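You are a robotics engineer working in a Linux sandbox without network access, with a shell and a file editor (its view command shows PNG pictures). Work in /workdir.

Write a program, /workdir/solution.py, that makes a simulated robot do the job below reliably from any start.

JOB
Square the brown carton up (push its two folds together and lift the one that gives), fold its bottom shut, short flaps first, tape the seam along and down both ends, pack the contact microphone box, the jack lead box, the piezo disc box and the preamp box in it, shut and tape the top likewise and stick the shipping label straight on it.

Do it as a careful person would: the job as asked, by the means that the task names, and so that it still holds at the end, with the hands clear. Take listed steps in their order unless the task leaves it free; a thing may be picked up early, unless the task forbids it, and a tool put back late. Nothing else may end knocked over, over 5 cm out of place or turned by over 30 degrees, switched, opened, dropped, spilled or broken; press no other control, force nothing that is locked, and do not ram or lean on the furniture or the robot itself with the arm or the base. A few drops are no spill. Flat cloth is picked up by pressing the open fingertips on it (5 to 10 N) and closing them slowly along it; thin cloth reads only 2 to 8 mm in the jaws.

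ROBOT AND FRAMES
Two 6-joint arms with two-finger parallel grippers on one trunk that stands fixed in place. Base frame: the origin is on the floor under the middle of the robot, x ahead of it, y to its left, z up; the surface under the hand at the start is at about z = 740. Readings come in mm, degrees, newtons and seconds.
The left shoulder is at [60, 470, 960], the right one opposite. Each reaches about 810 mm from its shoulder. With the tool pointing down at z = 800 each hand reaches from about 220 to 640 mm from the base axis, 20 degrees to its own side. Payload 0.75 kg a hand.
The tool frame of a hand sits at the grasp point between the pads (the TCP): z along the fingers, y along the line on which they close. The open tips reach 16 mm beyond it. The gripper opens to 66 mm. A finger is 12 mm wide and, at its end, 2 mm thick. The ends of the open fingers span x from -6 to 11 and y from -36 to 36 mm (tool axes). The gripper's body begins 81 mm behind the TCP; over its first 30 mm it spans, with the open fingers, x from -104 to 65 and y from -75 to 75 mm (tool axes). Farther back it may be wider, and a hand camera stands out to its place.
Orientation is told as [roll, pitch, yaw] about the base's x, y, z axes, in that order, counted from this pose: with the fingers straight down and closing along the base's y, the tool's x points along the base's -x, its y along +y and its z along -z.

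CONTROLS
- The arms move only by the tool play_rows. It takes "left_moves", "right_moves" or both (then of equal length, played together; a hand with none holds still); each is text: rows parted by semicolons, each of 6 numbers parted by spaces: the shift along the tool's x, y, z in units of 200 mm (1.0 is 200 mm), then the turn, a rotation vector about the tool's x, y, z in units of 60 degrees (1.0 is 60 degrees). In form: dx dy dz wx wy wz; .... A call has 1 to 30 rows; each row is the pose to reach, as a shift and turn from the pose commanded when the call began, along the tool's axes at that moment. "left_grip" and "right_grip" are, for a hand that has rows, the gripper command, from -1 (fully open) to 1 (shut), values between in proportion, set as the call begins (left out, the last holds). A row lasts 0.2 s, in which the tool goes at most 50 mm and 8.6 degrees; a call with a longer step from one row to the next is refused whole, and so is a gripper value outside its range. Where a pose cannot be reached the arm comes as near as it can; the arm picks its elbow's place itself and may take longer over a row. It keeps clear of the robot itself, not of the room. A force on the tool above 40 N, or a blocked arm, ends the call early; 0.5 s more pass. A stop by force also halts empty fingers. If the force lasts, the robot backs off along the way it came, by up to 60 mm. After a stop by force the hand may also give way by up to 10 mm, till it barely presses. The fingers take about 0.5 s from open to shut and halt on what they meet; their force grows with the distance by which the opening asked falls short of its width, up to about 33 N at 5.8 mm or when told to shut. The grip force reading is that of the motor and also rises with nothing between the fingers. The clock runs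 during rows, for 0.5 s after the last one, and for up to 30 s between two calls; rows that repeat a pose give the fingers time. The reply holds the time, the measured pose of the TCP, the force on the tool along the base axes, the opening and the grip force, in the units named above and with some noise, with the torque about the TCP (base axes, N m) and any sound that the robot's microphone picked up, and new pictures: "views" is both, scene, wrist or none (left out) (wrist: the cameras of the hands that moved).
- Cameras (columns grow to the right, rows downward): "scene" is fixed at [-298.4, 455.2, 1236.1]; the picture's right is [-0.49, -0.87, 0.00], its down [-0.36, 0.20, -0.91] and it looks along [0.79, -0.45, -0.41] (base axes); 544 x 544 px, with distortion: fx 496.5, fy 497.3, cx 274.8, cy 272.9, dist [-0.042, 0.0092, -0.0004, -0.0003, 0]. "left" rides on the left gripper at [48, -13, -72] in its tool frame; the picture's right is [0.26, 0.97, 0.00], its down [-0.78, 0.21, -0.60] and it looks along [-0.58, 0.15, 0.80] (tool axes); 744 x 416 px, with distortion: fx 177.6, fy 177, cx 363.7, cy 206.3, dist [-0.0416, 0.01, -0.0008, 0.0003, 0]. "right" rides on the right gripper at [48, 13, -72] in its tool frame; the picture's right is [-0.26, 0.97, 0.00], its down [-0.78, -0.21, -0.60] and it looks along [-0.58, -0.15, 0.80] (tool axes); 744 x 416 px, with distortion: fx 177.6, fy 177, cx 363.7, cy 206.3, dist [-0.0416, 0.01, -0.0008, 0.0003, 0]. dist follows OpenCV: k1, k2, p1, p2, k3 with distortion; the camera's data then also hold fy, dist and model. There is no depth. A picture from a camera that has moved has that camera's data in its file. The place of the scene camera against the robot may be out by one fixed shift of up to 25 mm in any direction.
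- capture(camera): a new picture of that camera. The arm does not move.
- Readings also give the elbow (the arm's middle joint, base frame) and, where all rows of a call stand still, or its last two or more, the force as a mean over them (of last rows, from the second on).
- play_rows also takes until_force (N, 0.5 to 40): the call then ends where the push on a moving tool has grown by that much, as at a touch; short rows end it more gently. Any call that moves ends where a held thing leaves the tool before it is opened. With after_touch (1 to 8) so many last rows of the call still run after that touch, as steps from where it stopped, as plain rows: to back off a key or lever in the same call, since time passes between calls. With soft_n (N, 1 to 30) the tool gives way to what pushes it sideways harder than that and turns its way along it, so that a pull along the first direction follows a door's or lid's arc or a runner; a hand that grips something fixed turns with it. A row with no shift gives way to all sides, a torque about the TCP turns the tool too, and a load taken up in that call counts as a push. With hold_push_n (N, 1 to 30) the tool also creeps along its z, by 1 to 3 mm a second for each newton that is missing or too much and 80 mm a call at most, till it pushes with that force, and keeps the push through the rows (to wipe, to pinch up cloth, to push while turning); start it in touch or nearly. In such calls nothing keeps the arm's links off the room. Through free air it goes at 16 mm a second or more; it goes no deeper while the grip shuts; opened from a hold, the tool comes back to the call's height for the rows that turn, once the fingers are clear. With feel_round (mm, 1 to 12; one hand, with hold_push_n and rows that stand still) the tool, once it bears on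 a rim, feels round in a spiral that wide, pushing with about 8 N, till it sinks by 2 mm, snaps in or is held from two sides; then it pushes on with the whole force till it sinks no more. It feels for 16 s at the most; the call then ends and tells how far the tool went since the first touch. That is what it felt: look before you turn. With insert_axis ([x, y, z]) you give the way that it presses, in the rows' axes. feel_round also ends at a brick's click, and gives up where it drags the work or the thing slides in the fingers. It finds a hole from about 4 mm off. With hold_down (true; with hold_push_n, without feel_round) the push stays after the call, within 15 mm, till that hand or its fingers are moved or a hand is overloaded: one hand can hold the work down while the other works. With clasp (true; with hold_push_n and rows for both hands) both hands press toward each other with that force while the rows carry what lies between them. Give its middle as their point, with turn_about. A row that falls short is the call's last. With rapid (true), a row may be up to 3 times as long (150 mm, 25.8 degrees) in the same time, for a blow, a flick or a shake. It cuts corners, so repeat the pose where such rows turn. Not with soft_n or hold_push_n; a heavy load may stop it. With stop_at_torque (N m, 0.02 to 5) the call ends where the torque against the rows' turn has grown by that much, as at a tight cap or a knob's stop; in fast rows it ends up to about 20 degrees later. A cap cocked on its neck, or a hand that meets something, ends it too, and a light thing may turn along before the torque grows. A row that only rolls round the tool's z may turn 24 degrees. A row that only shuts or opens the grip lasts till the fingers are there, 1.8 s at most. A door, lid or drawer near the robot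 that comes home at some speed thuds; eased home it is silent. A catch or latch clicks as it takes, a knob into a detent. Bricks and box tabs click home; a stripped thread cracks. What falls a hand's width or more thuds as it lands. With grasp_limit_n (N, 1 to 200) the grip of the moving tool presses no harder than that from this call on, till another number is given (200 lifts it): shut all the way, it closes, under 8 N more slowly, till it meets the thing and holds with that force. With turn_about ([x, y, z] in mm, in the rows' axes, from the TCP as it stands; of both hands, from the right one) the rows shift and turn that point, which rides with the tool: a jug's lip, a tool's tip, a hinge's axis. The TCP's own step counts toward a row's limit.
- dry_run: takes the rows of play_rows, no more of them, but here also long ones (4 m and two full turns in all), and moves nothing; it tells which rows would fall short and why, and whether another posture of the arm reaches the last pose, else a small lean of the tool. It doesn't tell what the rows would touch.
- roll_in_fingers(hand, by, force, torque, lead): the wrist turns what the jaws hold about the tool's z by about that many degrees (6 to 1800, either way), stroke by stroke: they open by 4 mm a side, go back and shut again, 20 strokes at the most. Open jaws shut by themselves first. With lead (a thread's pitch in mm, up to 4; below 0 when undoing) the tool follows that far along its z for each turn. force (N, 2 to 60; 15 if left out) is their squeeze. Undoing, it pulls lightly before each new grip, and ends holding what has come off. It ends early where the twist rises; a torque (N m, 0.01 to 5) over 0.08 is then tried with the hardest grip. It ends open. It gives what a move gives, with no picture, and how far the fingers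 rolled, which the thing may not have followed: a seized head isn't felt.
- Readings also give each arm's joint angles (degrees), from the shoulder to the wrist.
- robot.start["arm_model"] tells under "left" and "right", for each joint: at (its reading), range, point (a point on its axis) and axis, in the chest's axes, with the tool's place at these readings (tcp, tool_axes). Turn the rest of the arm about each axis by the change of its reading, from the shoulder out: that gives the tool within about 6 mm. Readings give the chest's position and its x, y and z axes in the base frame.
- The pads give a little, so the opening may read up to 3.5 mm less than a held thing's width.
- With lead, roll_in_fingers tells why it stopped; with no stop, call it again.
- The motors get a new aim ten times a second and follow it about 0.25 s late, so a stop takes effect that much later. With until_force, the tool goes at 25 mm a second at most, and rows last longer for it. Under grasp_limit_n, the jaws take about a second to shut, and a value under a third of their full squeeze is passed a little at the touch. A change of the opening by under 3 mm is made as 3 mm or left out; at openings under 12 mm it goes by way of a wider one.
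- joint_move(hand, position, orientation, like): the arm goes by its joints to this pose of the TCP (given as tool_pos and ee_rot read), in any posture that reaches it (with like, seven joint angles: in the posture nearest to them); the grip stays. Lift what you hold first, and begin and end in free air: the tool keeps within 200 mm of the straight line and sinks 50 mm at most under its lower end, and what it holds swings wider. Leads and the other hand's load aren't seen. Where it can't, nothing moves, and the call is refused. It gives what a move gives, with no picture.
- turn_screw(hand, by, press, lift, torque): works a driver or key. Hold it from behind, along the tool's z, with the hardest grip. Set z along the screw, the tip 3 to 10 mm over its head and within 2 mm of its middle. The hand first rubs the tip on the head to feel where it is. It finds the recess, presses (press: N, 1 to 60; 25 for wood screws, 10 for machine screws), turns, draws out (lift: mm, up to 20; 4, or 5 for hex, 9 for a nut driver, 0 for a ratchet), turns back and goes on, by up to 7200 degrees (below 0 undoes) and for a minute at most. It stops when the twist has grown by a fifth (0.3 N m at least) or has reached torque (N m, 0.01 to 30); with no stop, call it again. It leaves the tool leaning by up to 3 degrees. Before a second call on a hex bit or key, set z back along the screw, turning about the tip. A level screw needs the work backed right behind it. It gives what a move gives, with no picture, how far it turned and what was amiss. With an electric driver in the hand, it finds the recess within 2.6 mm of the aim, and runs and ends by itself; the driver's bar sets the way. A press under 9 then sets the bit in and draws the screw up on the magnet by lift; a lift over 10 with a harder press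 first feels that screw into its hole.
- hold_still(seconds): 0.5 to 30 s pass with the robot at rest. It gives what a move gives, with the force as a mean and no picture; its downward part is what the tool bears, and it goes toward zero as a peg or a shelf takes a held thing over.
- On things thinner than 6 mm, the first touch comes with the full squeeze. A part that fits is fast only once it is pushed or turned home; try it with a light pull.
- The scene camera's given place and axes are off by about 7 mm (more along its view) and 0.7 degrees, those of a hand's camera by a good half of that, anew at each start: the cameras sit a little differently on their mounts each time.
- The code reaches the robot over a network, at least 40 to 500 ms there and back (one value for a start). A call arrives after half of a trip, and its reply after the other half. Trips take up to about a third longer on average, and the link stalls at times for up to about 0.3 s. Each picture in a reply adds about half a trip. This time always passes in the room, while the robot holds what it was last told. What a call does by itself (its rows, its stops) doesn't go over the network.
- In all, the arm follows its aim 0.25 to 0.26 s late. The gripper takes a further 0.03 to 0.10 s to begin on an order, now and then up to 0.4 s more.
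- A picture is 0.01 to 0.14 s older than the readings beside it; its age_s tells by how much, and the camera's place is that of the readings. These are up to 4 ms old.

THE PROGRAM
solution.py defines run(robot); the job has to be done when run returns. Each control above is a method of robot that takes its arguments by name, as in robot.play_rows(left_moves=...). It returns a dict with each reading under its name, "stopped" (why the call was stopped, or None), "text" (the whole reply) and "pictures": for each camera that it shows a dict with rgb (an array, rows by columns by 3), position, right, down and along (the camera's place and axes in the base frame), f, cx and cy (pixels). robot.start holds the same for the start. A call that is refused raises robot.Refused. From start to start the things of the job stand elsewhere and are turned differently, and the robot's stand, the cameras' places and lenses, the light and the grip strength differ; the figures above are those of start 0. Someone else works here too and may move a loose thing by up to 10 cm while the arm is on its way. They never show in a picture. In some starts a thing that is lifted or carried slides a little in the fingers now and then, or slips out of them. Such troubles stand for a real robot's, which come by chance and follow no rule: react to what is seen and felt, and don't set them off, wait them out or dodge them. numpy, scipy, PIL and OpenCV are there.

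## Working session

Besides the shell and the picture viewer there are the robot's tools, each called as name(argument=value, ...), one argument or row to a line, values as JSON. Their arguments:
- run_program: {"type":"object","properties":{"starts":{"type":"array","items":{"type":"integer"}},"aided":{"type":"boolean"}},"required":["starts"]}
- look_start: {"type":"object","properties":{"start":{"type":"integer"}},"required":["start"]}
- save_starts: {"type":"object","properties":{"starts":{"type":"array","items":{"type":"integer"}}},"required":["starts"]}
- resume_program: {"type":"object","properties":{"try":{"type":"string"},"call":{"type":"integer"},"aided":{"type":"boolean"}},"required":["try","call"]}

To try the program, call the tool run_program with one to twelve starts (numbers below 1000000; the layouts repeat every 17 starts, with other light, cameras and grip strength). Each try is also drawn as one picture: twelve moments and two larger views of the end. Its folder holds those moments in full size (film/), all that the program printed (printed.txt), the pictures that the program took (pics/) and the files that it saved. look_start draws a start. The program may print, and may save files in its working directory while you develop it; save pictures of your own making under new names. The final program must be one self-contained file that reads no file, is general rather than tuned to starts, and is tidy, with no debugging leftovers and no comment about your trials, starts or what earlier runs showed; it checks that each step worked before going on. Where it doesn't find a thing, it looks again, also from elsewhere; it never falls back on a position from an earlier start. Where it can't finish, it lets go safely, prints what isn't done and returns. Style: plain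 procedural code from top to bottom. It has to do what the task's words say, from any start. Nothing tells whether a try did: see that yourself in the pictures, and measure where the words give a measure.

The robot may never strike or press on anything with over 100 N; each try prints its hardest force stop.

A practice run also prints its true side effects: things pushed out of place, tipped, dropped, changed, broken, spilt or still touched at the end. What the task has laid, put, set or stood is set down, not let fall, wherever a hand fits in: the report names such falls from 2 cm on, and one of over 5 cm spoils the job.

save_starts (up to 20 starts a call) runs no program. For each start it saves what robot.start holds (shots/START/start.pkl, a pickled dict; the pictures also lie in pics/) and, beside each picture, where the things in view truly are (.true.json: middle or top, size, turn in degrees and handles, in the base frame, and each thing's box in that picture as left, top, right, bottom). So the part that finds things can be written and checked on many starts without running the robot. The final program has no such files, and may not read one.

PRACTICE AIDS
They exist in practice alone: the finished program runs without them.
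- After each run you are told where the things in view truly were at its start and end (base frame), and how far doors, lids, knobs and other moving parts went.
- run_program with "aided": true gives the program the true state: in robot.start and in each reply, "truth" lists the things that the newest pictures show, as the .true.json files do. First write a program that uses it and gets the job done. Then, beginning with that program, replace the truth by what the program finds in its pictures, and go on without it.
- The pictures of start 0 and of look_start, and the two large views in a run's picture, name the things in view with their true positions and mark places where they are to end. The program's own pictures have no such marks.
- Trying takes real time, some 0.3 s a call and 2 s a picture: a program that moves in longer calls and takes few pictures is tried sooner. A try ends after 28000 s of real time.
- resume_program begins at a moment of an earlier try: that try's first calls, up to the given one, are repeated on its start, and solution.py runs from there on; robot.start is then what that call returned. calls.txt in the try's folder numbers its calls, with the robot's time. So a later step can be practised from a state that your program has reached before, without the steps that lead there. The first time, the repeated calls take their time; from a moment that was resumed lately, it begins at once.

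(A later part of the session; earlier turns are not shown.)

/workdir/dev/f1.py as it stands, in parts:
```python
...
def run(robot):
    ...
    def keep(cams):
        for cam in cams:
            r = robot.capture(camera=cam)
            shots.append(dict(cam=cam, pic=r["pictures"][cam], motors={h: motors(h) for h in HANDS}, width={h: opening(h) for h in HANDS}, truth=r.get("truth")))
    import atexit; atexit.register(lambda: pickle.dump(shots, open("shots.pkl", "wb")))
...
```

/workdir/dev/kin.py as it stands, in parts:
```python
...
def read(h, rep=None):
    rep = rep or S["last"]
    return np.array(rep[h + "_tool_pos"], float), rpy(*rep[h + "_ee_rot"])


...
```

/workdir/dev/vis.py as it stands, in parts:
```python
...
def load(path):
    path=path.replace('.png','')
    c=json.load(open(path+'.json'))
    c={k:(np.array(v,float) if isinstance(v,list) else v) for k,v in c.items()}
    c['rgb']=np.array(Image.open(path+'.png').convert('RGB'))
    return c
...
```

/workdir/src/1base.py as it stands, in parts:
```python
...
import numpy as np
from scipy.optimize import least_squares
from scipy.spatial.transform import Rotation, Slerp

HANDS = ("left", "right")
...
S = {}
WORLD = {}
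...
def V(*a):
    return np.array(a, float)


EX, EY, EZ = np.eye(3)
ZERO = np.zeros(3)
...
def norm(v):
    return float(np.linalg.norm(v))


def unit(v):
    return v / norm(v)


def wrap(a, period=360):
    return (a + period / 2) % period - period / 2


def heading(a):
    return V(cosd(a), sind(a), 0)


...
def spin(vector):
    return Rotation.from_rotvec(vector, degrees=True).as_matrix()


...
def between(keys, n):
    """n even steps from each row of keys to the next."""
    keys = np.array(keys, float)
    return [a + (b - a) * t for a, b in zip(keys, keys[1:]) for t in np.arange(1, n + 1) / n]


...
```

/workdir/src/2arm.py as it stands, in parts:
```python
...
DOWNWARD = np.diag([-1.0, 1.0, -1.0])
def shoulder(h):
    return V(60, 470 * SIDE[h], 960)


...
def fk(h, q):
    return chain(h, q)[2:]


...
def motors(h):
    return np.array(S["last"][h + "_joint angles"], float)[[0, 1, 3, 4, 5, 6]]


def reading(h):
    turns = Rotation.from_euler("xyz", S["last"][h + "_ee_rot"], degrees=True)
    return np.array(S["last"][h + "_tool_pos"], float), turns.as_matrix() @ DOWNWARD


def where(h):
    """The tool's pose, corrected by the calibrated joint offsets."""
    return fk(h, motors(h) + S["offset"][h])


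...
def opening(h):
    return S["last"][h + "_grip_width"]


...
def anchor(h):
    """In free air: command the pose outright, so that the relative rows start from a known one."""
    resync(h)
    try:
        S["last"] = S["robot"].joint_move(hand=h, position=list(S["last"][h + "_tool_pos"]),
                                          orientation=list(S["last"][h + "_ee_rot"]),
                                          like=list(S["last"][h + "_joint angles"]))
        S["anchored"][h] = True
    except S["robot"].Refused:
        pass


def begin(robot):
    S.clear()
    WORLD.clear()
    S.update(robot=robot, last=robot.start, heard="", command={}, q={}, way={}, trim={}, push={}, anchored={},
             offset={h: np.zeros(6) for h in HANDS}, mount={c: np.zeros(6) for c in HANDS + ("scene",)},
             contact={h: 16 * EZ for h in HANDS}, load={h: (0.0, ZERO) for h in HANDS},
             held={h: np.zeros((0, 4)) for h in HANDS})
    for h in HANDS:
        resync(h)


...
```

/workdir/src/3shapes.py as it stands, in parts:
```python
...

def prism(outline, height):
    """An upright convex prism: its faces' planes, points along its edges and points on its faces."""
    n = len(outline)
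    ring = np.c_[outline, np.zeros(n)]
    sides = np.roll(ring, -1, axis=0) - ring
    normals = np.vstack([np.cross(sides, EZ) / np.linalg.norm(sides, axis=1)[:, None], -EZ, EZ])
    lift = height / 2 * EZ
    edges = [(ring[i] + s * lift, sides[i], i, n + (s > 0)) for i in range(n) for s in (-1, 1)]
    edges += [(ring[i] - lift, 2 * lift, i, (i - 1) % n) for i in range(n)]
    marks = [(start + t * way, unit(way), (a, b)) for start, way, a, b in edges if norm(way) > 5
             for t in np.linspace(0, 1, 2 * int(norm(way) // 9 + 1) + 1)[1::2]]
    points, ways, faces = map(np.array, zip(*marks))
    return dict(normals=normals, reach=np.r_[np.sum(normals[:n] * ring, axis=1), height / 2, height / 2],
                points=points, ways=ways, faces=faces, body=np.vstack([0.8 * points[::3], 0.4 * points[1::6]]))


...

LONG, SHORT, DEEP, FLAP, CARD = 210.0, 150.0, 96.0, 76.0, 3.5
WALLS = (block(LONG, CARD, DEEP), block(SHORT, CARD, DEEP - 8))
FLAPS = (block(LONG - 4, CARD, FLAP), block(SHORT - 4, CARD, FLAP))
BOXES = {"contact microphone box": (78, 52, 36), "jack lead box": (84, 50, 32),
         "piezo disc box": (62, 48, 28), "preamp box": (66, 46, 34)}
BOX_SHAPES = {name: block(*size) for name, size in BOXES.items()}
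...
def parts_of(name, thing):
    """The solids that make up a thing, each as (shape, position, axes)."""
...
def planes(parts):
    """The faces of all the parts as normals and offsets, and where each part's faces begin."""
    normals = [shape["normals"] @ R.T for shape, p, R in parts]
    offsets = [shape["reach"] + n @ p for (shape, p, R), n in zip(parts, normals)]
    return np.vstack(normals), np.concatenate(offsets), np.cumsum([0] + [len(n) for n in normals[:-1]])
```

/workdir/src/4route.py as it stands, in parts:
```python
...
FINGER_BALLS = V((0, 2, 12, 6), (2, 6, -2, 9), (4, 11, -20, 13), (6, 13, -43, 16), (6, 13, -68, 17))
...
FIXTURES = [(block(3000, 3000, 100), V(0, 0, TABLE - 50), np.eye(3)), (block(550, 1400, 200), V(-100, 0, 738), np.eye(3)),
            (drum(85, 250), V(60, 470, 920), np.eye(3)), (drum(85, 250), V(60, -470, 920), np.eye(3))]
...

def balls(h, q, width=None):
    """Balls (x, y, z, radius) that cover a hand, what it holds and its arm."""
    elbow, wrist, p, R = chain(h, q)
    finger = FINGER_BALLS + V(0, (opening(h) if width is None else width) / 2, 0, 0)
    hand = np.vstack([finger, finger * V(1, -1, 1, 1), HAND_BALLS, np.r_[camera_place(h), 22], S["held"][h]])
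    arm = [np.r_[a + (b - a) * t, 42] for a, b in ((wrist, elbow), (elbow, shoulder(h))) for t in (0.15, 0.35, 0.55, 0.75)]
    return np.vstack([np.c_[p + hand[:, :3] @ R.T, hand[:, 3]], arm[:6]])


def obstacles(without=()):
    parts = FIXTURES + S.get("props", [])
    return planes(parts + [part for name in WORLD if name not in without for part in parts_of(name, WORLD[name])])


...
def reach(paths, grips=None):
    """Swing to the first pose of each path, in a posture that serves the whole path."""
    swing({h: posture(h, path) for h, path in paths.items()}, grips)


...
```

View /workdir/v/m.png

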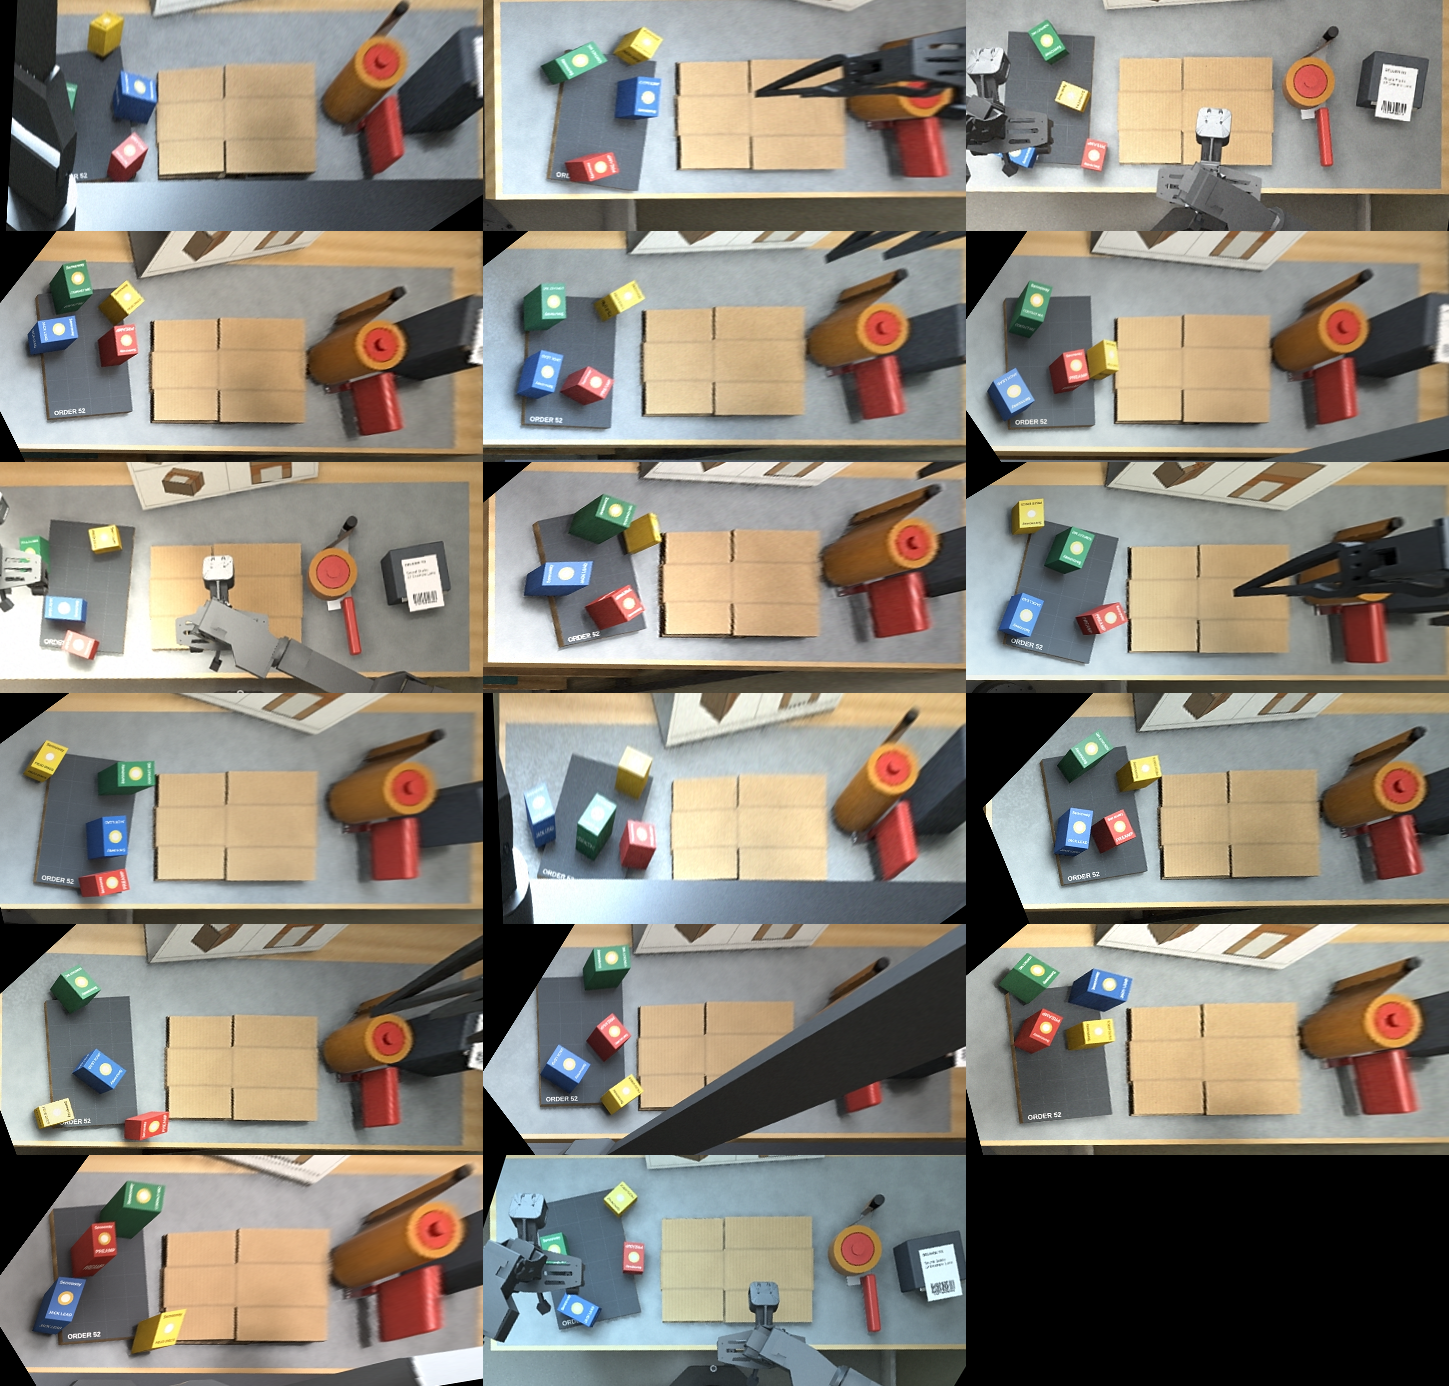

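```bash
cd /workdir && cat > src/5see.py <<'E'
# ---------------------------------------------------------------- seeing

HUES = {"carton": (36, 16, 0.16), "gun": (0, 13, 0.3), "contact microphone box": (148, 28, 0.2),
        "jack lead box": (212, 22, 0.27), "piezo disc box": (53, 11, 0.42), "preamp box": (357, 16, 0.2)}
OPPONENTS = V((0.12, 0.2, 0.06), (1, -1, 0), (0.5, 0.5, -1))


def ramp(x, low, high):
    return np.clip((x - low) / (high - low), 0, 1)


def likeness(name, rgb):
    """From 0 to 1, how much each pixel of a picture has the thing's colour."""
    hue, saturation, value = np.moveaxis(cv2.cvtColor(rgb.astype(np.float32), cv2.COLOR_RGB2HSV), -1, 0)
    if name == "label":
        return ramp(value, 130, 200) * ramp(saturation, 0.25, 0.13)
    middle, width, least = HUES[name]
    return (ramp(np.abs(wrap(hue - middle)), 1.4 * width, 0.8 * width) * ramp(saturation, 0.7 * least, 1.3 * least)
            * ramp(value, 12, 35))


def eye(view):
    """The calibrated place and axes of the camera that took a view."""
    c = view["camera"]
    p, R = fk(c, view["motors"] + S["offset"][c]) if c in HANDS else (ZERO, np.eye(3))
    place, axes = S["seat"][c]
    return p + R @ (place + S["mount"][c][:3]), R @ axes @ spin(S["mount"][c][3:])


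def project(view, points):
    p, R = eye(view)
    local = (points - p) @ R
    x, y = np.moveaxis(np.clip(local[..., :2] / np.maximum(local[..., 2:], 1e-3), -3, 3), -1, 0)
    (k1, k2, p1, p2, k3), r2, K = view["dist"], x * x + y * y, view["lens"]
    gain = 1 + r2 * (k1 + r2 * (k2 + r2 * k3))
    return np.stack([K[0, 2] + K[0, 0] * (x * gain + 2 * p1 * x * y + p2 * (r2 + 2 * x * x)),
                     K[1, 2] + K[1, 1] * (y * gain + 2 * p2 * x * y + p1 * (r2 + 2 * y * y))], axis=-1)


def rays(view, pixels):
    flat = cv2.undistortPoints(pixels.reshape(-1, 1, 2).astype(float), view["lens"], view["dist"])[:, 0]
    ways = np.c_[flat, np.ones(len(flat))] @ eye(view)[1].T
    return ways / np.linalg.norm(ways, axis=1)[:, None]


def sample(image, pixels, outside=0):
    return cv2.remap(image, pixels.astype(np.float32), None, cv2.INTER_LINEAR, borderValue=outside)


def cast(origin, ways, solids):
    """How far each ray goes before it meets one of the solids."""
    normals, offsets, firsts = solids
    slope = ways @ normals.T + 1e-12
    t = (offsets - normals @ origin) / slope
    enter = np.maximum.reduceat(np.where(slope < 0, t, -1e9), firsts, axis=1)
    leave = np.minimum.reduceat(np.where(slope > 0, t, 1e9), firsts, axis=1)
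    return np.where((enter < leave) & (enter > 0), enter, 1e4).min(axis=1)


def snap(camera):
    """A white-balanced picture, with a map of how far each pixel sees before the robot is in the way."""
    S["last"] = S["robot"].capture(camera=camera)
    picture = S["last"]["pictures"][camera]
    if camera not in S["seat"]:
        p, R = reading(camera) if camera in HANDS else (ZERO, np.eye(3))
        S["seat"][camera] = (R.T @ (picture["position"] - p),
                             R.T @ np.column_stack([picture["right"], picture["down"], picture["along"]]))
    view = dict(camera=camera, motors=motors(camera) if camera in HANDS else None,
                dist=np.array(picture.get("dist", np.zeros(5)), float),
                lens=V((picture["f"], 0, picture["cx"]), (0, picture.get("fy", picture["f"]), picture["cy"]), (0, 0, 1)))
    rgb = np.asarray(picture["rgb"], np.float32)
    grid = np.mgrid[1.5:rgb.shape[0]:4, 1.5:rgb.shape[1]:4][::-1].transpose(1, 2, 0)
    origin, ways = eye(view)[0], rays(view, grid)
    body = np.vstack([balls(h, motors(h) + S["offset"][h], fine=True) for h in HANDS]) - np.r_[origin, 0]
    body = body[np.linalg.norm(body[:, :3], axis=1) > body[:, 3] + 2]
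    along = ways @ body[:, :3].T
    meets = (along > 0) & (np.sum(body[:, :3] ** 2, axis=1) - along ** 2 < body[:, 3] ** 2)
    free = np.minimum(np.where(meets, along, 1e4).min(axis=1), cast(origin, ways, planes(FIXTURES[1:])))
    view["free"] = cv2.resize(cv2.erode(free.reshape(grid.shape[:2]), np.ones((3, 3))), rgb.shape[1::-1],
                              interpolation=cv2.INTER_NEAREST).astype(np.float32)
    colours = sample(rgb, grid).reshape(-1, 3)[cast(origin, ways, planes(FIXTURES[:1])) < free]
    grey = colours[(np.ptp(colours, axis=1) < 0.27 * colours.max(axis=1)) & (colours.max(axis=1) < 240)
                   & (colours.min(axis=1) > 70) & (colours[:, 2] > 0.87 * colours[:, 0])]
    S["cast"].setdefault(camera, [np.ones((1, 3))]).append(grey / grey.mean(axis=1, keepdims=True))
    view["rgb"] = rgb / np.median(np.vstack(S["cast"][camera][:12]), axis=0).astype(np.float32)
    keep_shot(camera, view)  #dbg
    return view


def edge_points(parts):
    return np.vstack([p + shape["points"] @ R.T for shape, p, R in parts])


def contour(name, view):
    """The edge points of a thing that a view shows as the border of a coloured face.

    Gives their numbers, their pixels, the way out of the face, and whether the thing ends there.
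    """
    parts, origin = parts_of(name, WORLD[name]), eye(view)[0]
    points = edge_points(parts)
    ways = np.vstack([shape["ways"] @ R.T for shape, p, R in parts])
    normals = np.vstack([shape["normals"][shape["faces"]] @ R.T for shape, p, R in parts])
    distance = np.linalg.norm(points - origin, axis=1)
    sight = (points - origin) / distance[:, None]
    shown = (np.sum(normals * sight[:, None], axis=2) < 0) & np.vstack([shape["broad"][shape["faces"]] for shape, p, R in parts])
    pixels = project(view, points)
    clear = np.minimum(cast(origin, sight, obstacles()), sample(view["free"], pixels[None])[0]) > distance - 3
    ids = np.flatnonzero((shown.sum(axis=1) == 1) & clear)
    if not len(ids):
        return ids, pixels[ids], pixels[ids], clear[ids]
    pixels, outward = pixels[ids], normals[ids, shown[ids, 0].astype(int)]
    out = (project(view, points[ids] + ways[ids]) - pixels) @ V((0, 1), (-1, 0))
    out *= (np.sign(np.sum(out * (project(view, points[ids] + outward) - pixels), axis=1)) / np.linalg.norm(out, axis=1))[:, None]
    inside, outside = (cast(origin, rays(view, pixels + k * out), planes(parts)) < distance[ids] + 400 for k in (-3, 4))
    return ids[inside], pixels[inside], out[inside], ~outside[inside]


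def edges_near(name, view, pixels, out, scale, span=10):
    """Across each contour point: where colour edges lie (in steps of `scale` pixels) and how well they suit."""
    across = np.arange(-span - 3, span + 4) * scale
    image = cv2.GaussianBlur(view["rgb"], (0, 0), 0.5 * scale)
    lines = pixels[:, None] + across[:, None] * out[:, None]
    beside = (out @ V((0, 1), (-1, 0)))[:, None] * 1.5 * scale
    colours = sum(sample(image, lines + k * beside) for k in (-1, 0, 1)) / 3
    like, shades = likeness(name, colours), colours @ OPPONENTS.T
    step = np.linalg.norm(shades[:, 2:] - shades[:, :-2], axis=2)
    before, here, after = step[:, 1:-3], step[:, 2:-2], step[:, 3:-1]
    inside, outside = np.maximum(like[:, :-6], like[:, 1:-5]), np.minimum(like[:, 5:-1], like[:, 6:])
    seen = sample(view["free"], lines) > 150
    suit = (here > before) * (here >= after) * here / (here + 15) * inside * (1 - 0.65 * outside) * seen[:, :-6] * seen[:, 6:]
    return np.arange(-span, span + 1) + np.clip(0.5 * (after - before) / (2 * here - after - before + 1e-6), -0.5, 0.5), suit


def refine(name, views, unknowns, scales=(2, 1, 1)):
    """Fit unknowns, each (holder, key, spread), so that the thing's edges lie on those in the views."""
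    spreads, total = V(*[spread for holder, key, spread in unknowns]), np.zeros(len(unknowns))
    for scale in scales:
        seen = [(view, *contour(name, view)) for view in views]
        seen = [entry for entry in seen if len(entry[1])]
        if not seen:
            return

        def across():
            points = edge_points(parts_of(name, WORLD[name]))
            return np.concatenate([np.sum((project(view, points[ids]) - pixels) * out, axis=1)
                                   for view, ids, pixels, out, ends in seen]) / scale

        slopes = []
        for holder, key, spread in unknowns:
            holder[key] += 0.01 * spread
            slopes.append(across() / 0.01)
            holder[key] -= 0.01 * spread
        J, change = np.transpose(slopes), np.zeros(len(unknowns))
        places, suit = map(np.vstack, zip(*[edges_near(name, view, pixels, out, scale) for view, ids, pixels, out, ends in seen]))
        for width in (4.5, 3.5, 2.6, 2, 1.5, 1.2, 1.2):
            weights = suit * np.exp(-0.5 * ((places - (J @ change)[:, None]) / width) ** 2)
            weights /= (weights.sum(axis=1, keepdims=True) + 0.25) * 2 * width ** 2
            change = np.linalg.solve((J.T * weights.sum(axis=1)) @ J + np.eye(len(unknowns)),
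                                     J.T @ np.sum(weights * places, axis=1) - total)
        total += change
        for (holder, key, spread), amount in zip(unknowns, change * spreads):
            holder[key] += amount


def support(name, views):
    """The share of a thing's visible outline that lies on suitable edges, and how many points tell."""
    found = []
    for view in views:
        ids, pixels, out, ends = contour(name, view)
        if ends.any():
            found += list(edges_near(name, view, pixels[ends], out[ends], 1, 2)[1].max(axis=1) > 0.15)
    return sum(found) / (len(found) + 5), len(found)


def search(name, views, radius, turns):
    """The places (x, y, phi) round a thing's present one where its outline best parts its colour from the rest."""
    thing, step = WORLD[name], max(radius / 22, 5)
    shifts = np.mgrid[-radius:radius + 1:step, -radius:radius + 1:step, 0:1].reshape(3, -1).T
    maps = [cv2.GaussianBlur(np.where(view["free"] > 300, likeness(name, view["rgb"]), 0).astype(np.float32), (0, 0), 1.5)
            for view in views]
    first, found = thing["phi"], []
    for turn in turns:
        thing["phi"] = first + turn
        points, score = edge_points(parts_of(name, thing)), np.zeros(len(shifts))
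        for view, like in zip(views, maps):
            origin = eye(view)[0]
            ids, pixels, out, ends = contour(name, dict(view, free=None))
            if ends.any():
                pick = np.flatnonzero(ends)[::1 + ends.sum() // 60]
                moved = points[ids[pick]] + shifts[:, None]
                margin = out[pick] * (1.4 * step * view["lens"][0, 0] / np.linalg.norm(moved - origin, axis=2))[..., None]
                pixels = project(view, moved)
                seen = sample(view["free"], pixels + margin) > 300
                score += np.mean(seen * (sample(like, pixels - margin) - sample(like, pixels + margin)), axis=1)
        found += [(score[i], V(thing["x"], thing["y"], thing["phi"]) + shifts[i]) for i in np.argsort(-score)[:30]]
    thing["phi"], best = first, []
    for score, place in sorted(found, key=lambda entry: -entry[0]):
        if all(norm(place - other_place) > 25 for other_place in best):
            best.append(place)
    return best[:3]


E
python3 - <<'E'
import re
p='/workdir/src/5see.py'; s=open(p).read()
s=s.replace('''    clear = np.minimum(cast(origin, sight, obstacles()), sample(view["free"], pixels[None])[0]) > distance - 3
''','''    if alone:
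        clear = cast(origin, sight, planes(parts)) > distance - 3
    else:
        clear = np.minimum(cast(origin, sight, obstacles(props=False)), sample(view["free"], pixels[None])[0]) > distance - 3
''').replace('def contour(name, view):','def contour(name, view, alone=False):').replace('contour(name, dict(view, free=None))','contour(name, view, alone=True)')
open(p,'w').write(s)
p='/workdir/src/4route.py'; s=open(p).read()
s=s.replace('''def obstacles(without=()):
    parts = FIXTURES + S.get("props", [])''','''def obstacles(props=True):
    parts = FIXTURES + S["props"] * props''').replace("for name in WORLD if name not in without for part","for name in WORLD for part")
s=s.replace('''def balls(h, q, width=None):''','''def balls(h, q, width=None, fine=False):''')
s=s.replace('''    finger = FINGER_BALLS + V(0, (opening(h) if width is None else width) / 2, 0, 0)
''','''    finger = FINGER_BALLS + V(0, (opening(h) if width is None else width) / 2, 0, 0)
    if fine:
        finger = np.array(between([finger[0], *finger], 4))
''')
s=s.replace('''    arm = [np.r_[a + (b - a) * t, 42] for a, b in ((wrist, elbow), (elbow, shoulder(h))) for t in (0.15, 0.35, 0.55, 0.75)]
    return np.vstack([np.c_[p + hand[:, :3] @ R.T, hand[:, 3]], arm[:6]])''','''    arm = between([wrist, elbow, shoulder(h)], 10) if fine else between([wrist, elbow, shoulder(h)], 5)[:7]
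    return np.vstack([np.c_[p + hand[:, :3] @ R.T, hand[:, 3]], np.c_[arm, np.full(len(arm), 42)]])''')
open(p,'w').write(s)
p='/workdir/src/2arm.py'; s=open(p).read()
s=s.replace('''push={}, anchored={},
''','''push={}, anchored={},
             seat={}, cast={}, props=[],
''')
open(p,'w').write(s)
p='/workdir/src/3shapes.py'; s=open(p).read()
s=s.replace('''    return dict(normals=normals, reach=np.r_[np.sum(normals[:n] * ring, axis=1), height / 2, height / 2],
                points=points, ways=ways, faces=faces, body=np.vstack([0.8 * points[::3], 0.4 * points[1::6]]))''','''    reach = np.r_[np.sum(normals[:n] * ring, axis=1), height / 2, height / 2]
    return dict(normals=normals, reach=reach, broad=(reach < 2) | (reach.min() > 2), points=points, ways=ways, faces=faces)''')
s=s.replace("its faces' planes, points along its edges and points on its faces.","its faces' planes, which faces are broad enough to show, and points along its edges.")
open(p,'w').write(s)
E
cat >> src/dbg.py <<'E'
def keep_shot(camera, view):
    r = S["last"]
    S.setdefault("shots", []).append(dict(cam=camera, pic=r["pictures"][camera], motors={h: motors(h) for h in HANDS}, width={h: opening(h) for h in HANDS}, truth=r.get("truth"), t=r["time_s"]))


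def overlay(view, names, zoom=1):
    im = np.clip(view["rgb"], 0, 255)
    im = np.where((view["free"] < 300)[..., None], 0.6 * im + V(60, 0, 60), im).astype(np.uint8)
    im = cv2.resize(im, None, fx=zoom, fy=zoom, interpolation=cv2.INTER_CUBIC)
    for name in names:
        ids, pixels, out, ends = contour(name, view)
        if len(ids):
            good = edges_near(name, view, pixels, out, 1, 2)[1].max(axis=1) > 0.15
            for p, e, g in zip(pixels, ends, good):
                cv2.circle(im, tuple(int(round(v)) for v in ((p + 0.5) * zoom - 0.5) * 16), 14 + 6 * zoom, ((0, 255, 0) if g else (255, 0, 0)) if e else ((0, 255, 255) if g else (0, 0, 255)), -1, cv2.LINE_AA, 4)
    return im


def sheet(images, cols, path):
    h, w = max(i.shape[0] for i in images), max(i.shape[1] for i in images)
    M = np.zeros((h * -(-len(images) // cols), w * min(cols, len(images)), 3), np.uint8)
    for k, im in enumerate(images):
        M[h * (k // cols):h * (k // cols) + im.shape[0], w * (k % cols):w * (k % cols) + im.shape[1]] = im
    cv2.imwrite(path, M[..., ::-1])


E
cat > dev/rep.py <<'E'
"""Replay saved shots through snap()."""
import glob, sys, os
os.chdir('/workdir')
for f in sorted(glob.glob('src/[1-9]*.py')) + ['src/dbg.py']: exec(compile(open(f).read(), f, 'exec'))
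np.set_printoptions(precision=1, suppress=True, linewidth=200)
def to_rpy(R): return Rotation.from_matrix(R @ DOWNWARD).as_euler("xyz", degrees=True)
def reply_of(shot):
    r = dict(time_s=shot.get('t', 0), pictures={shot['cam']: shot['pic']}, truth=shot['truth'])
    for h in HANDS:
        p, R = fk(h, shot['motors'][h])
        r.update({h + "_tool_pos": p, h + "_ee_rot": to_rpy(R), h + "_joint angles": np.insert(shot['motors'][h], 2, 0), h + "_grip_width": shot['width'][h]})
    return r
class Replay:
    def __init__(s, shots): s.start = reply_of(shots[0])
    def capture(s, camera): return reply_of(s.shot)
def view_of(shot):
    S['robot'].shot = shot
    return snap(shot['cam'])
def load_shots(path):
    shots = pickle.load(open(path, 'rb')); begin(Replay(shots)); return shots
def truths(shots):
    return {t['name']: t for s in shots for t in s['truth'] or []}
E
cat > dev/b2.py <<'E'
exec(open('/workdir/dev/rep.py').read())
for s in sys.argv[1:]:
    shots = load_shots(f'runs/054_start{s}/shots.pkl'); T = truths(shots)
    X, Y = T["brown carton left wall"]["centre"][:2]; Y = T["brown carton front top flap"]["centre"][1]
    t0=time.time(); views = [view_of(x) for x in shots]; print('snap', round(time.time()-t0,1))
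    c = WORLD["carton"] = dict(x=450, y=-50, z=0, phi=90, theta=2, tilt=0, lower=0, upper0=0, upper1=0, upper2=0, upper3=0)
    t0=time.time(); b = search("carton", views[:1], 200, range(-20, 21, 10)); print(s, X, Y-105, b, round(time.time()-t0,1))
    c['x'], c['y'], c['phi'] = b[0]
    unk = [(c,'x',15),(c,'y',15),(c,'phi',5)]
    refine("carton", views[:1], unk, (3,2,1)); print(c['x'],c['y'],c['phi'], support("carton", views[:1]))
    unk += [(S['offset'][h], i, sp) for h in HANDS for i, sp in enumerate((1,1,1,3,3,3))] + [(S['mount'][h], i, sp) for h in HANDS for i, sp in enumerate((3,3,3,.4,.4,.4))] + [(S['mount']['scene'], i, sp) for i, sp in enumerate((12,12,12,.7,.7,.7))]
    t0=time.time(); refine("carton", views[:1]+views[3:], unk, (6,4,3,2,1,1,1)); print('time', round(time.time()-t0,1))
    print(V(c['x'],c['y'],c['phi']), [round(support("carton",[v])[0],2) for v in views])
    for h in HANDS: print(h, S['offset'][h].round(2).tolist(), S['mount'][h].round(2).tolist())
    print(S['mount']['scene'])
sheet([overlay(v, ["carton"]) for v in views[3:9]], 2, 'v/m.png')
E
python3 dev/b2.py 0 10 12 16 2
```

```text
snap 0.9
0 424.0 -20.0 [array([459.1,  -4.5,  90. ]), array([431.8,  -4.5,  90. ]), array([459.1, -31.8,  90. ])] 0.1
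455.0537469392258 -3.7077116463726254 91.2150963930711 (np.float64(0.9273743016759777), 174)
time 1.9
[423.1   8.8  89.9] [np.float64(0.97), np.float64(0.7), np.float64(0.94), np.float64(0.93), np.float64(0.88), np.float64(0.85), np.float64(0.89), np.float64(0.95), np.float64(0.89), np.float64(0.87), np.float64(0.95), np.float64(0.87), np.float64(0.85), np.float64(0.96), np.float64(0.93), np.float64(0.94), np.float64(0.93), np.float64(0.93), np.float64(0.92), np.float64(0.82), np.float64(0.92), np.float64(0.8), np.float64(0.93), np.float64(0.77), np.float64(0.68), np.float64(0.84), np.float64(0.9), np.float64(0.97)]
left [0.0, -0.13, 0.02, 0.57, 0.18, 2.74] [2.33, -2.05, -0.99, -0.17, 0.24, 0.15]
right [-0.62, -0.01, -0.01, 0.77, 1.17, 4.96] [2.82, -2.34, 4.43, 0.27, 0.1, 0.24]
[-5.4 14.4 -8.1 -0.3  0.8  0.4]
snap 1.0
10 425.0 -120.0 [array([422.7, -77.3,  90. ]), array([450. , -77.3,  90. ]), array([395.5, -77.3,  90. ])] 0.1
418.2937508174931 -77.48759710447156 89.7453383163564 (np.float64(0.944), 120)
time 2.0
[424.7 -89.7  89.8] [np.float64(0.94), np.float64(0.61), np.float64(0.91), np.float64(0.64), np.float64(0.87), np.float64(0.89), np.float64(0.91), np.float64(0.86), np.float64(0.94), np.float64(0.93), np.float64(0.96), np.float64(0.9), np.float64(0.91), np.float64(0.81), np.float64(0.95), np.float64(0.96), np.float64(0.95), np.float64(0.87), np.float64(0.92), np.float64(0.96), np.float64(0.9), np.float64(0.85), np.float64(0.89), np.float64(0.79), np.float64(0.81), np.float64(0.9), np.float64(0.89), np.float64(0.94)]
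left [-0.93, -0.1, -0.05, 2.43, 0.31, -4.51] [-3.01, -0.67, 1.45, -0.31, -0.0, 0.12]
right [-1.72, -0.23, -0.22, 4.19, 1.24, -1.44] [3.53, -0.91, -7.81, -0.12, -0.06, -0.04]
[  8.3 -11.3  -1.8   0.1   0.1  -0. ]
snap 0.8
12 424.0 -70.0 [array([404.5, -22.7,  90. ]), array([404.5,   4.5,  90. ]), array([286.4, -22.7,  90. ])] 0.1
405.9982352598214 -21.92020347886398 89.05098771630972 (np.float64(0.94), 195)
time 2.0
[425.3 -42.   89.6] [np.float64(0.96), np.float64(0.84), np.float64(0.92), np.float64(0.92), np.float64(0.96), np.float64(0.92), np.float64(0.9), np.float64(0.9), np.float64(0.89), np.float64(0.88), np.float64(0.95), np.float64(0.88), np.float64(0.91), np.float64(0.9), np.float64(0.96), np.float64(0.92), np.float64(0.95), np.float64(0.94), np.float64(0.9), np.float64(0.93), np.float64(0.93), np.float64(0.89), np.float64(0.83), np.float64(0.81), np.float64(0.35), np.float64(0.94), np.float64(0.86), np.float64(0.95)]
left [-0.05, -0.33, 0.53, 0.97, -1.97, -1.56] [5.99, -1.8, 2.55, -0.13, -0.16, -0.08]
right [1.11, -0.04, 0.09, -3.87, 0.14, -2.7] [-0.51, -0.88, 4.32, -0.25, 0.33, 0.2]
[ 15.3  -8.5 -10.8   0.9   0.   -0.3]
snap 0.9
16 475.0 -70.0 [array([477.3, -59.1,  90. ]), array([477.3, -31.8,  90. ]), array([ 477.3, -122.7,   90. ])] 0.1
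477.48982379503286 -52.892219983409525 90.04057360937048 (np.float64(0.9705882352941176), 165)
time 2.1
[477.8 -39.4  89.7] [np.float64(0.97), np.float64(0.77), np.float64(0.81), np.float64(0.95), np.float64(0.91), np.float64(0.91), np.float64(0.91), np.float64(0.94), np.float64(0.88), np.float64(0.9), np.float64(0.96), np.float64(0.89), np.float64(0.89), np.float64(0.93), np.float64(0.93), np.float64(0.95), np.float64(0.92), np.float64(0.9), np.float64(0.92), np.float64(0.94), np.float64(0.93), np.float64(0.8), np.float64(0.94), np.float64(0.85), np.float64(0.89), np.float64(0.91), np.float64(0.92), np.float64(0.97)]
left [0.54, -0.05, 0.06, -1.57, -1.2, -1.37] [4.52, 3.27, -7.09, -0.09, -0.09, -0.12]
right [-1.6, -0.21, 0.43, 4.23, -1.24, -1.77] [6.77, 4.65, -5.3, 0.04, -0.15, -0.21]
[ 3.7  8.3 -0.9 -0.3 -0.2  0.3]
snap 0.7
2 475.0 -20.0 [array([486.4,   4.5,  90. ]), array([486.4, -59.1,  90. ]), array([486.4,  31.8,  90. ])] 0.1
486.7726718324857 5.042812617829445 89.59367224591057 (np.float64(0.9226190476190477), 163)
time 1.9
[472.6   4.6  89.6] [np.float64(0.97), np.float64(0.62), np.float64(0.93), np.float64(0.89), np.float64(0.91), np.float64(0.89), np.float64(0.92), np.float64(0.94), np.float64(0.78), np.float64(0.92), np.float64(0.93), np.float64(0.9), np.float64(0.94), np.float64(0.84), np.float64(0.95), np.float64(0.96), np.float64(0.91), np.float64(0.93), np.float64(0.9), np.float64(0.95), np.float64(0.92), np.float64(0.92), np.float64(0.77), np.float64(0.72), np.float64(0.21), np.float64(0.85), np.float64(0.83), np.float64(0.97)]
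left [-0.4, -0.25, -0.04, 3.23, -0.44, 0.61] [-0.33, -5.5, -1.08, -0.36, -0.16, -0.03]
right [0.56, 0.44, -0.33, -3.31, 1.84, 4.95] [-1.31, -3.47, -1.24, -0.25, -0.08, 0.11]
[  4.9   2.4 -21.7  -0.7   0.2   0.1]
```

View /workdir/v/m.png

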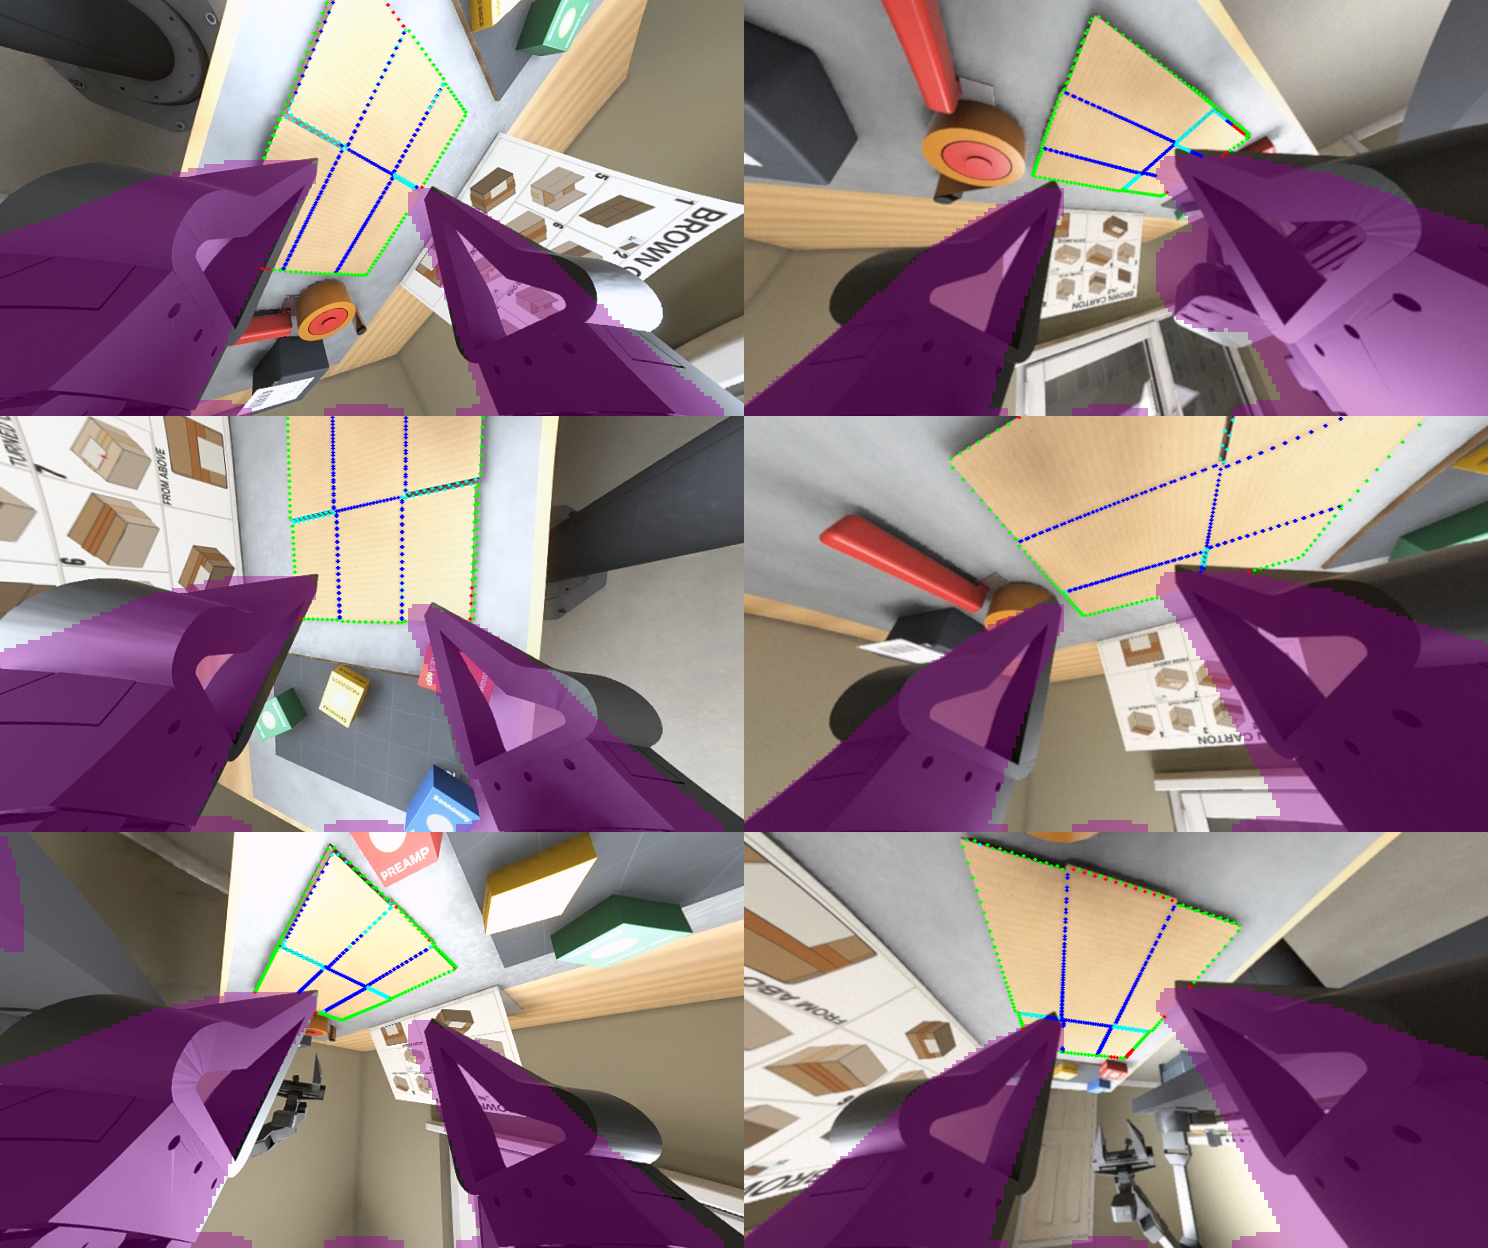

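```bash
cd /workdir
cat > dev/b3.py <<'E'
exec(open('/workdir/dev/rep.py').read())
ims=[]
for s in range(17):
    st = pickle.load(open(f'shots/{s}/start.pkl','rb'))
    ims.append(st['pictures']['left']['rgb'])
    r = st['pictures']['right']['rgb']
    ims.append(cv2.warpAffine(r, V((-1,0,2*363.7),(0,1,0)), (744,416), borderMode=cv2.BORDER_REPLICATE))
med = np.median(np.array(ims),axis=0)
im = cv2.resize((255*(med/255)**0.6).astype(np.uint8), None, fx=2, fy=2, interpolation=cv2.INTER_CUBIC)
c = st['pictures']['right']
begin(type('R',(),dict(start=st))); p,R = reading('right')
ax = R.T@np.column_stack([c['right'],c['down'],c['along']]); pl = R.T@(c['position']-p); print(pl, ax.round(3).tolist())
M = np.diag([1,-1,1]); S['seat']['scene'] = (V(48.3,-12.8,-73.1), M@ax@np.diag([-1,1,1]))
view = dict(camera='scene', dist=c['dist']*V(1,1,1,-1,1), lens=V((177.6,0,363.7),(0,177,206.3),(0,0,1)))
for sg in (-1,1):
    for x,col in ((6,(0,255,0)),(-6,(255,0,0))):
        for z in range(16,-70,-10):
            for y in (33,43,53,63):
                if x<0 and y>33: continue
                u = project(view, V(x,sg*y,z)[None])[0]
                cv2.circle(im, tuple(int(v) for v in (u+.5)*2), 2, col, -1)
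cv2.imwrite('v/m.png', im[200:,:,::-1])
E
python3 dev/b3.py
```

```text
[ 48.6  12.8 -73.4] [[-0.256, -0.775, -0.578], [0.967, -0.205, -0.153], [0.0, -0.598, 0.801]]
```

View /workdir/v/m.png

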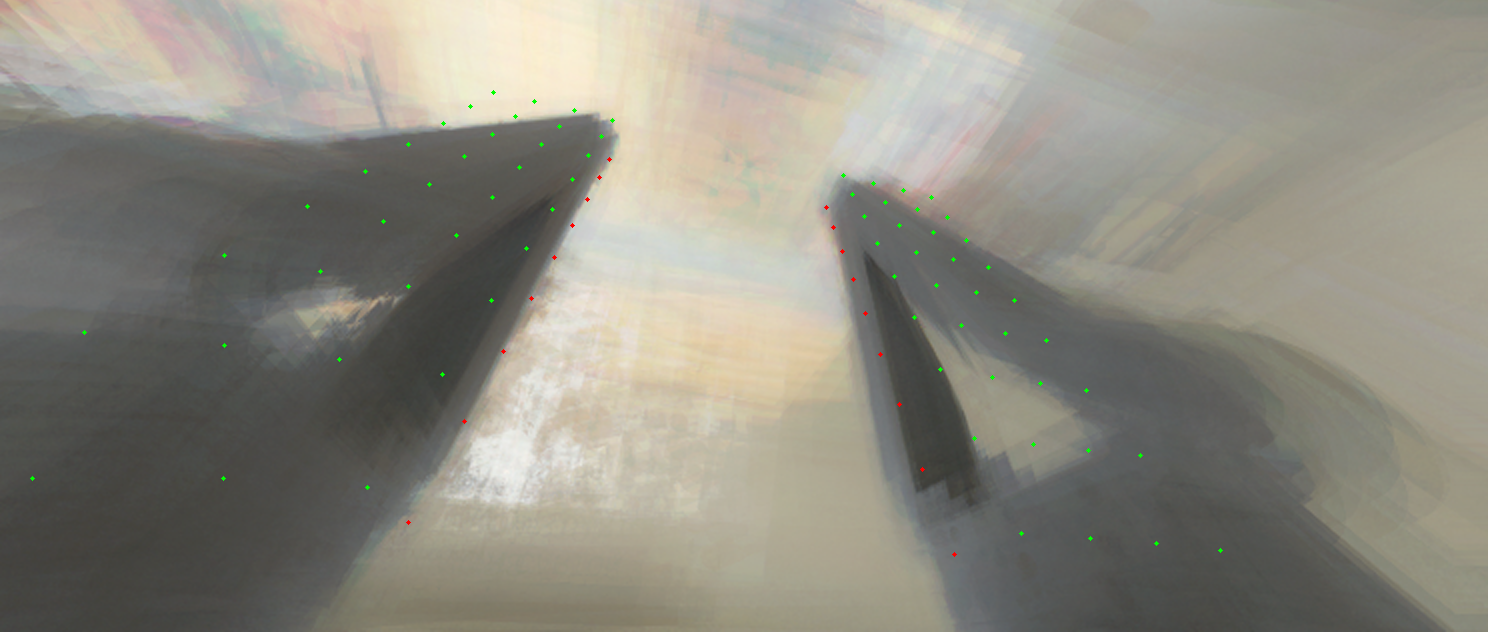

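```bash
cd /workdir && cat >> dev/b3.py <<'E'
o = eye(view)[0]
def ray(u,v): return rays(view, V(u/2-.5,(v+200)/2-.5))[0]
def on_y(u,v,y): r=ray(u,v); return o+r*(y-o[1])/r[1]
for sg,pts in ((-1,((618,135),(500,345),(430,480),(598,114),(330,143),(190,260))),(1,((824,205),(860,370),(895,500),(850,175),(1070,290),(1270,440),(930,530)))):
    for pt in pts: print(sg, pt, on_y(*pt,33*sg))
def plane(a,b,m):
    n=np.cross(ray(*a),ray(*b)); return n*m, n@o
m=V(1,-1,1)
for name,A,B in (('upper',((598,114),(330,143)),((850,175),(1070,290))),('inner',((618,135),(430,480)),((824,205),(895,500)))):
    n1,d1=plane(*A,m); n2,d2=plane(*B,1)
    for z in (16,0,-20,-40): print(name,z,np.linalg.solve([n1,n2,EZ],[d1,d2,z]))
for pt in ((1230,325),(1330,360),(1390,420),(1380,470),(1310,495),(1460,630)):
    print(pt,[on_y(*pt,y).round(0).tolist() for y in (50,59)])
for pt in ((160,122),(0,115)):
    print(pt,[on_y(*pt,-y).round(0).tolist() for y in (50,59)])
E
python3 dev/b3.py
```

```text
[ 48.6  12.8 -73.4] [[-0.256, -0.775, -0.578], [0.967, -0.205, -0.153], [0.0, -0.598, 0.801]]
-1 (618, 135) [ -2.1 -33.   24. ]
-1 (500, 345) [ -3.8 -33.  -44.3]
-1 (430, 480) [ -5.4 -33.  -60.4]
-1 (598, 114) [ 13.4 -33.    1.6]
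-1 (330, 143) [ 34.  -33.  -54.7]
-1 (190, 260) [ 31.9 -33.  -62.3]
1 (824, 205) [-6.5 33.  18.2]
1 (860, 370) [-14.1  33.  -33. ]
1 (895, 500) [-15.3  33.  -55.7]
1 (850, 175) [ 8.3 33.  12.5]
1 (1070, 290) [ 28.7  33.  -46.8]
1 (1270, 440) [ 31.  33. -63.]
1 (930, 530) [ -9.2  33.  -60.8]
upper 16 [ 5.4 40.5 16. ]
upper 0 [10.3 42.9  0. ]
upper -20 [ 16.5  46.  -20. ]
upper -40 [ 22.7  49.  -40. ]
inner 16 [-11.8  36.5  16. ]
inner 0 [-15.2  37.5   0. ]
inner -20 [-19.4  38.8 -20. ]
inner -40 [-23.6  40.1 -40. ]
(1230, 325) [[31.0, 50.0, -50.0], [28.0, 59.0, -47.0]]
(1330, 360) [[33.0, 50.0, -55.0], [31.0, 59.0, -53.0]]
(1390, 420) [[32.0, 50.0, -60.0], [29.0, 59.0, -58.0]]
(1380, 470) [[28.0, 50.0, -62.0], [25.0, 59.0, -61.0]]
(1310, 495) [[23.0, 50.0, -63.0], [19.0, 59.0, -62.0]]
(1460, 630) [[22.0, 50.0, -70.0], [19.0, 59.0, -69.0]]
(160, 122) [[29.0, -50.0, -49.0], [24.0, -59.0, -44.0]]
(0, 115) [[31.0, -50.0, -54.0], [26.0, -59.0, -49.0]]
```

```bash
cd /workdir && python3 - <<'E'
p='/workdir/src/3shapes.py'; s=open(p).read()
a=s.index('def prism('); b=s.index('LONG, SHORT')
s=s[:a]+'''def solid(corners):
    """A convex body: its faces' planes, which of them are broad enough to show, and points along its edges."""
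    corners = np.array(corners, float)
    hull, marks = ConvexHull(corners), []
    faces, numbers = np.unique(hull.equations.round(5), axis=0, return_inverse=True)
    for a, triangle, neighbours in zip(numbers.ravel(), hull.simplices, hull.neighbors):
        for k, b in enumerate(numbers.ravel()[neighbours]):
            start, end = corners[np.delete(triangle, k)]
            if a < b and norm(end - start) > 5:
                shares = np.linspace(0, 1, 2 * int(norm(end - start) // 9 + 1) + 1)[1::2]
                marks += [(start + t * (end - start), unit(end - start), (a, b)) for t in shares]
    points, ways, pairs = map(np.array, zip(*marks))
    depths = np.ptp(corners @ faces[:, :3].T, axis=0)
    return dict(normals=faces[:, :3], reach=-faces[:, 3], broad=(depths < 4) | (depths.min() > 4),
                points=points, ways=ways, faces=pairs)


def block(x, y, z):
    return solid([(a * x, b * y, c * z) for a in (-0.5, 0.5) for b in (-0.5, 0.5) for c in (-0.5, 0.5)])


def drum(radius, height):
    return solid([radius * heading(a) + b * height * EZ for a in range(0, 360, 15) for b in (-0.5, 0.5)])


'''+s[b:]
open(p,'w').write(s)
p='/workdir/src/1base.py'; s=open(p).read()
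s=s.replace('from scipy.optimize import least_squares\n','from scipy.spatial import ConvexHull\n')
open(p,'w').write(s)
E
cat > dev/b4.py <<'E'
exec(open('/workdir/dev/rep.py').read())
from scipy.optimize import least_squares
# median of each camera's dance pictures, mirrored to the left camera
out=[]
for s in (0,2,10,12,16):
    shots = load_shots(f'runs/054_start{s}/shots.pkl')
    for h in HANDS:
        st = np.array([x['pic']['rgb'] for x in shots if x['cam']==h]).astype(np.float32)
        g = np.mean([np.sqrt(np.hypot(cv2.Sobel(i.mean(2),-1,1,0), cv2.Sobel(i.mean(2),-1,0,1))) for i in st],axis=0)
        if h=='right': g = cv2.warpAffine(g, V((-1,0,2*363.7),(0,1,0)), (744,416))
        out.append(np.repeat(np.clip(g*14,0,255).astype(np.uint8)[130:400,150:620,None],3,2))
sheet([cv2.resize(o,None,fx=1.6,fy=1.6,interpolation=cv2.INTER_CUBIC) for o in out[:4]],2,'v/m.png')
E
python3 dev/b4.py
```

```text
(no output)
```

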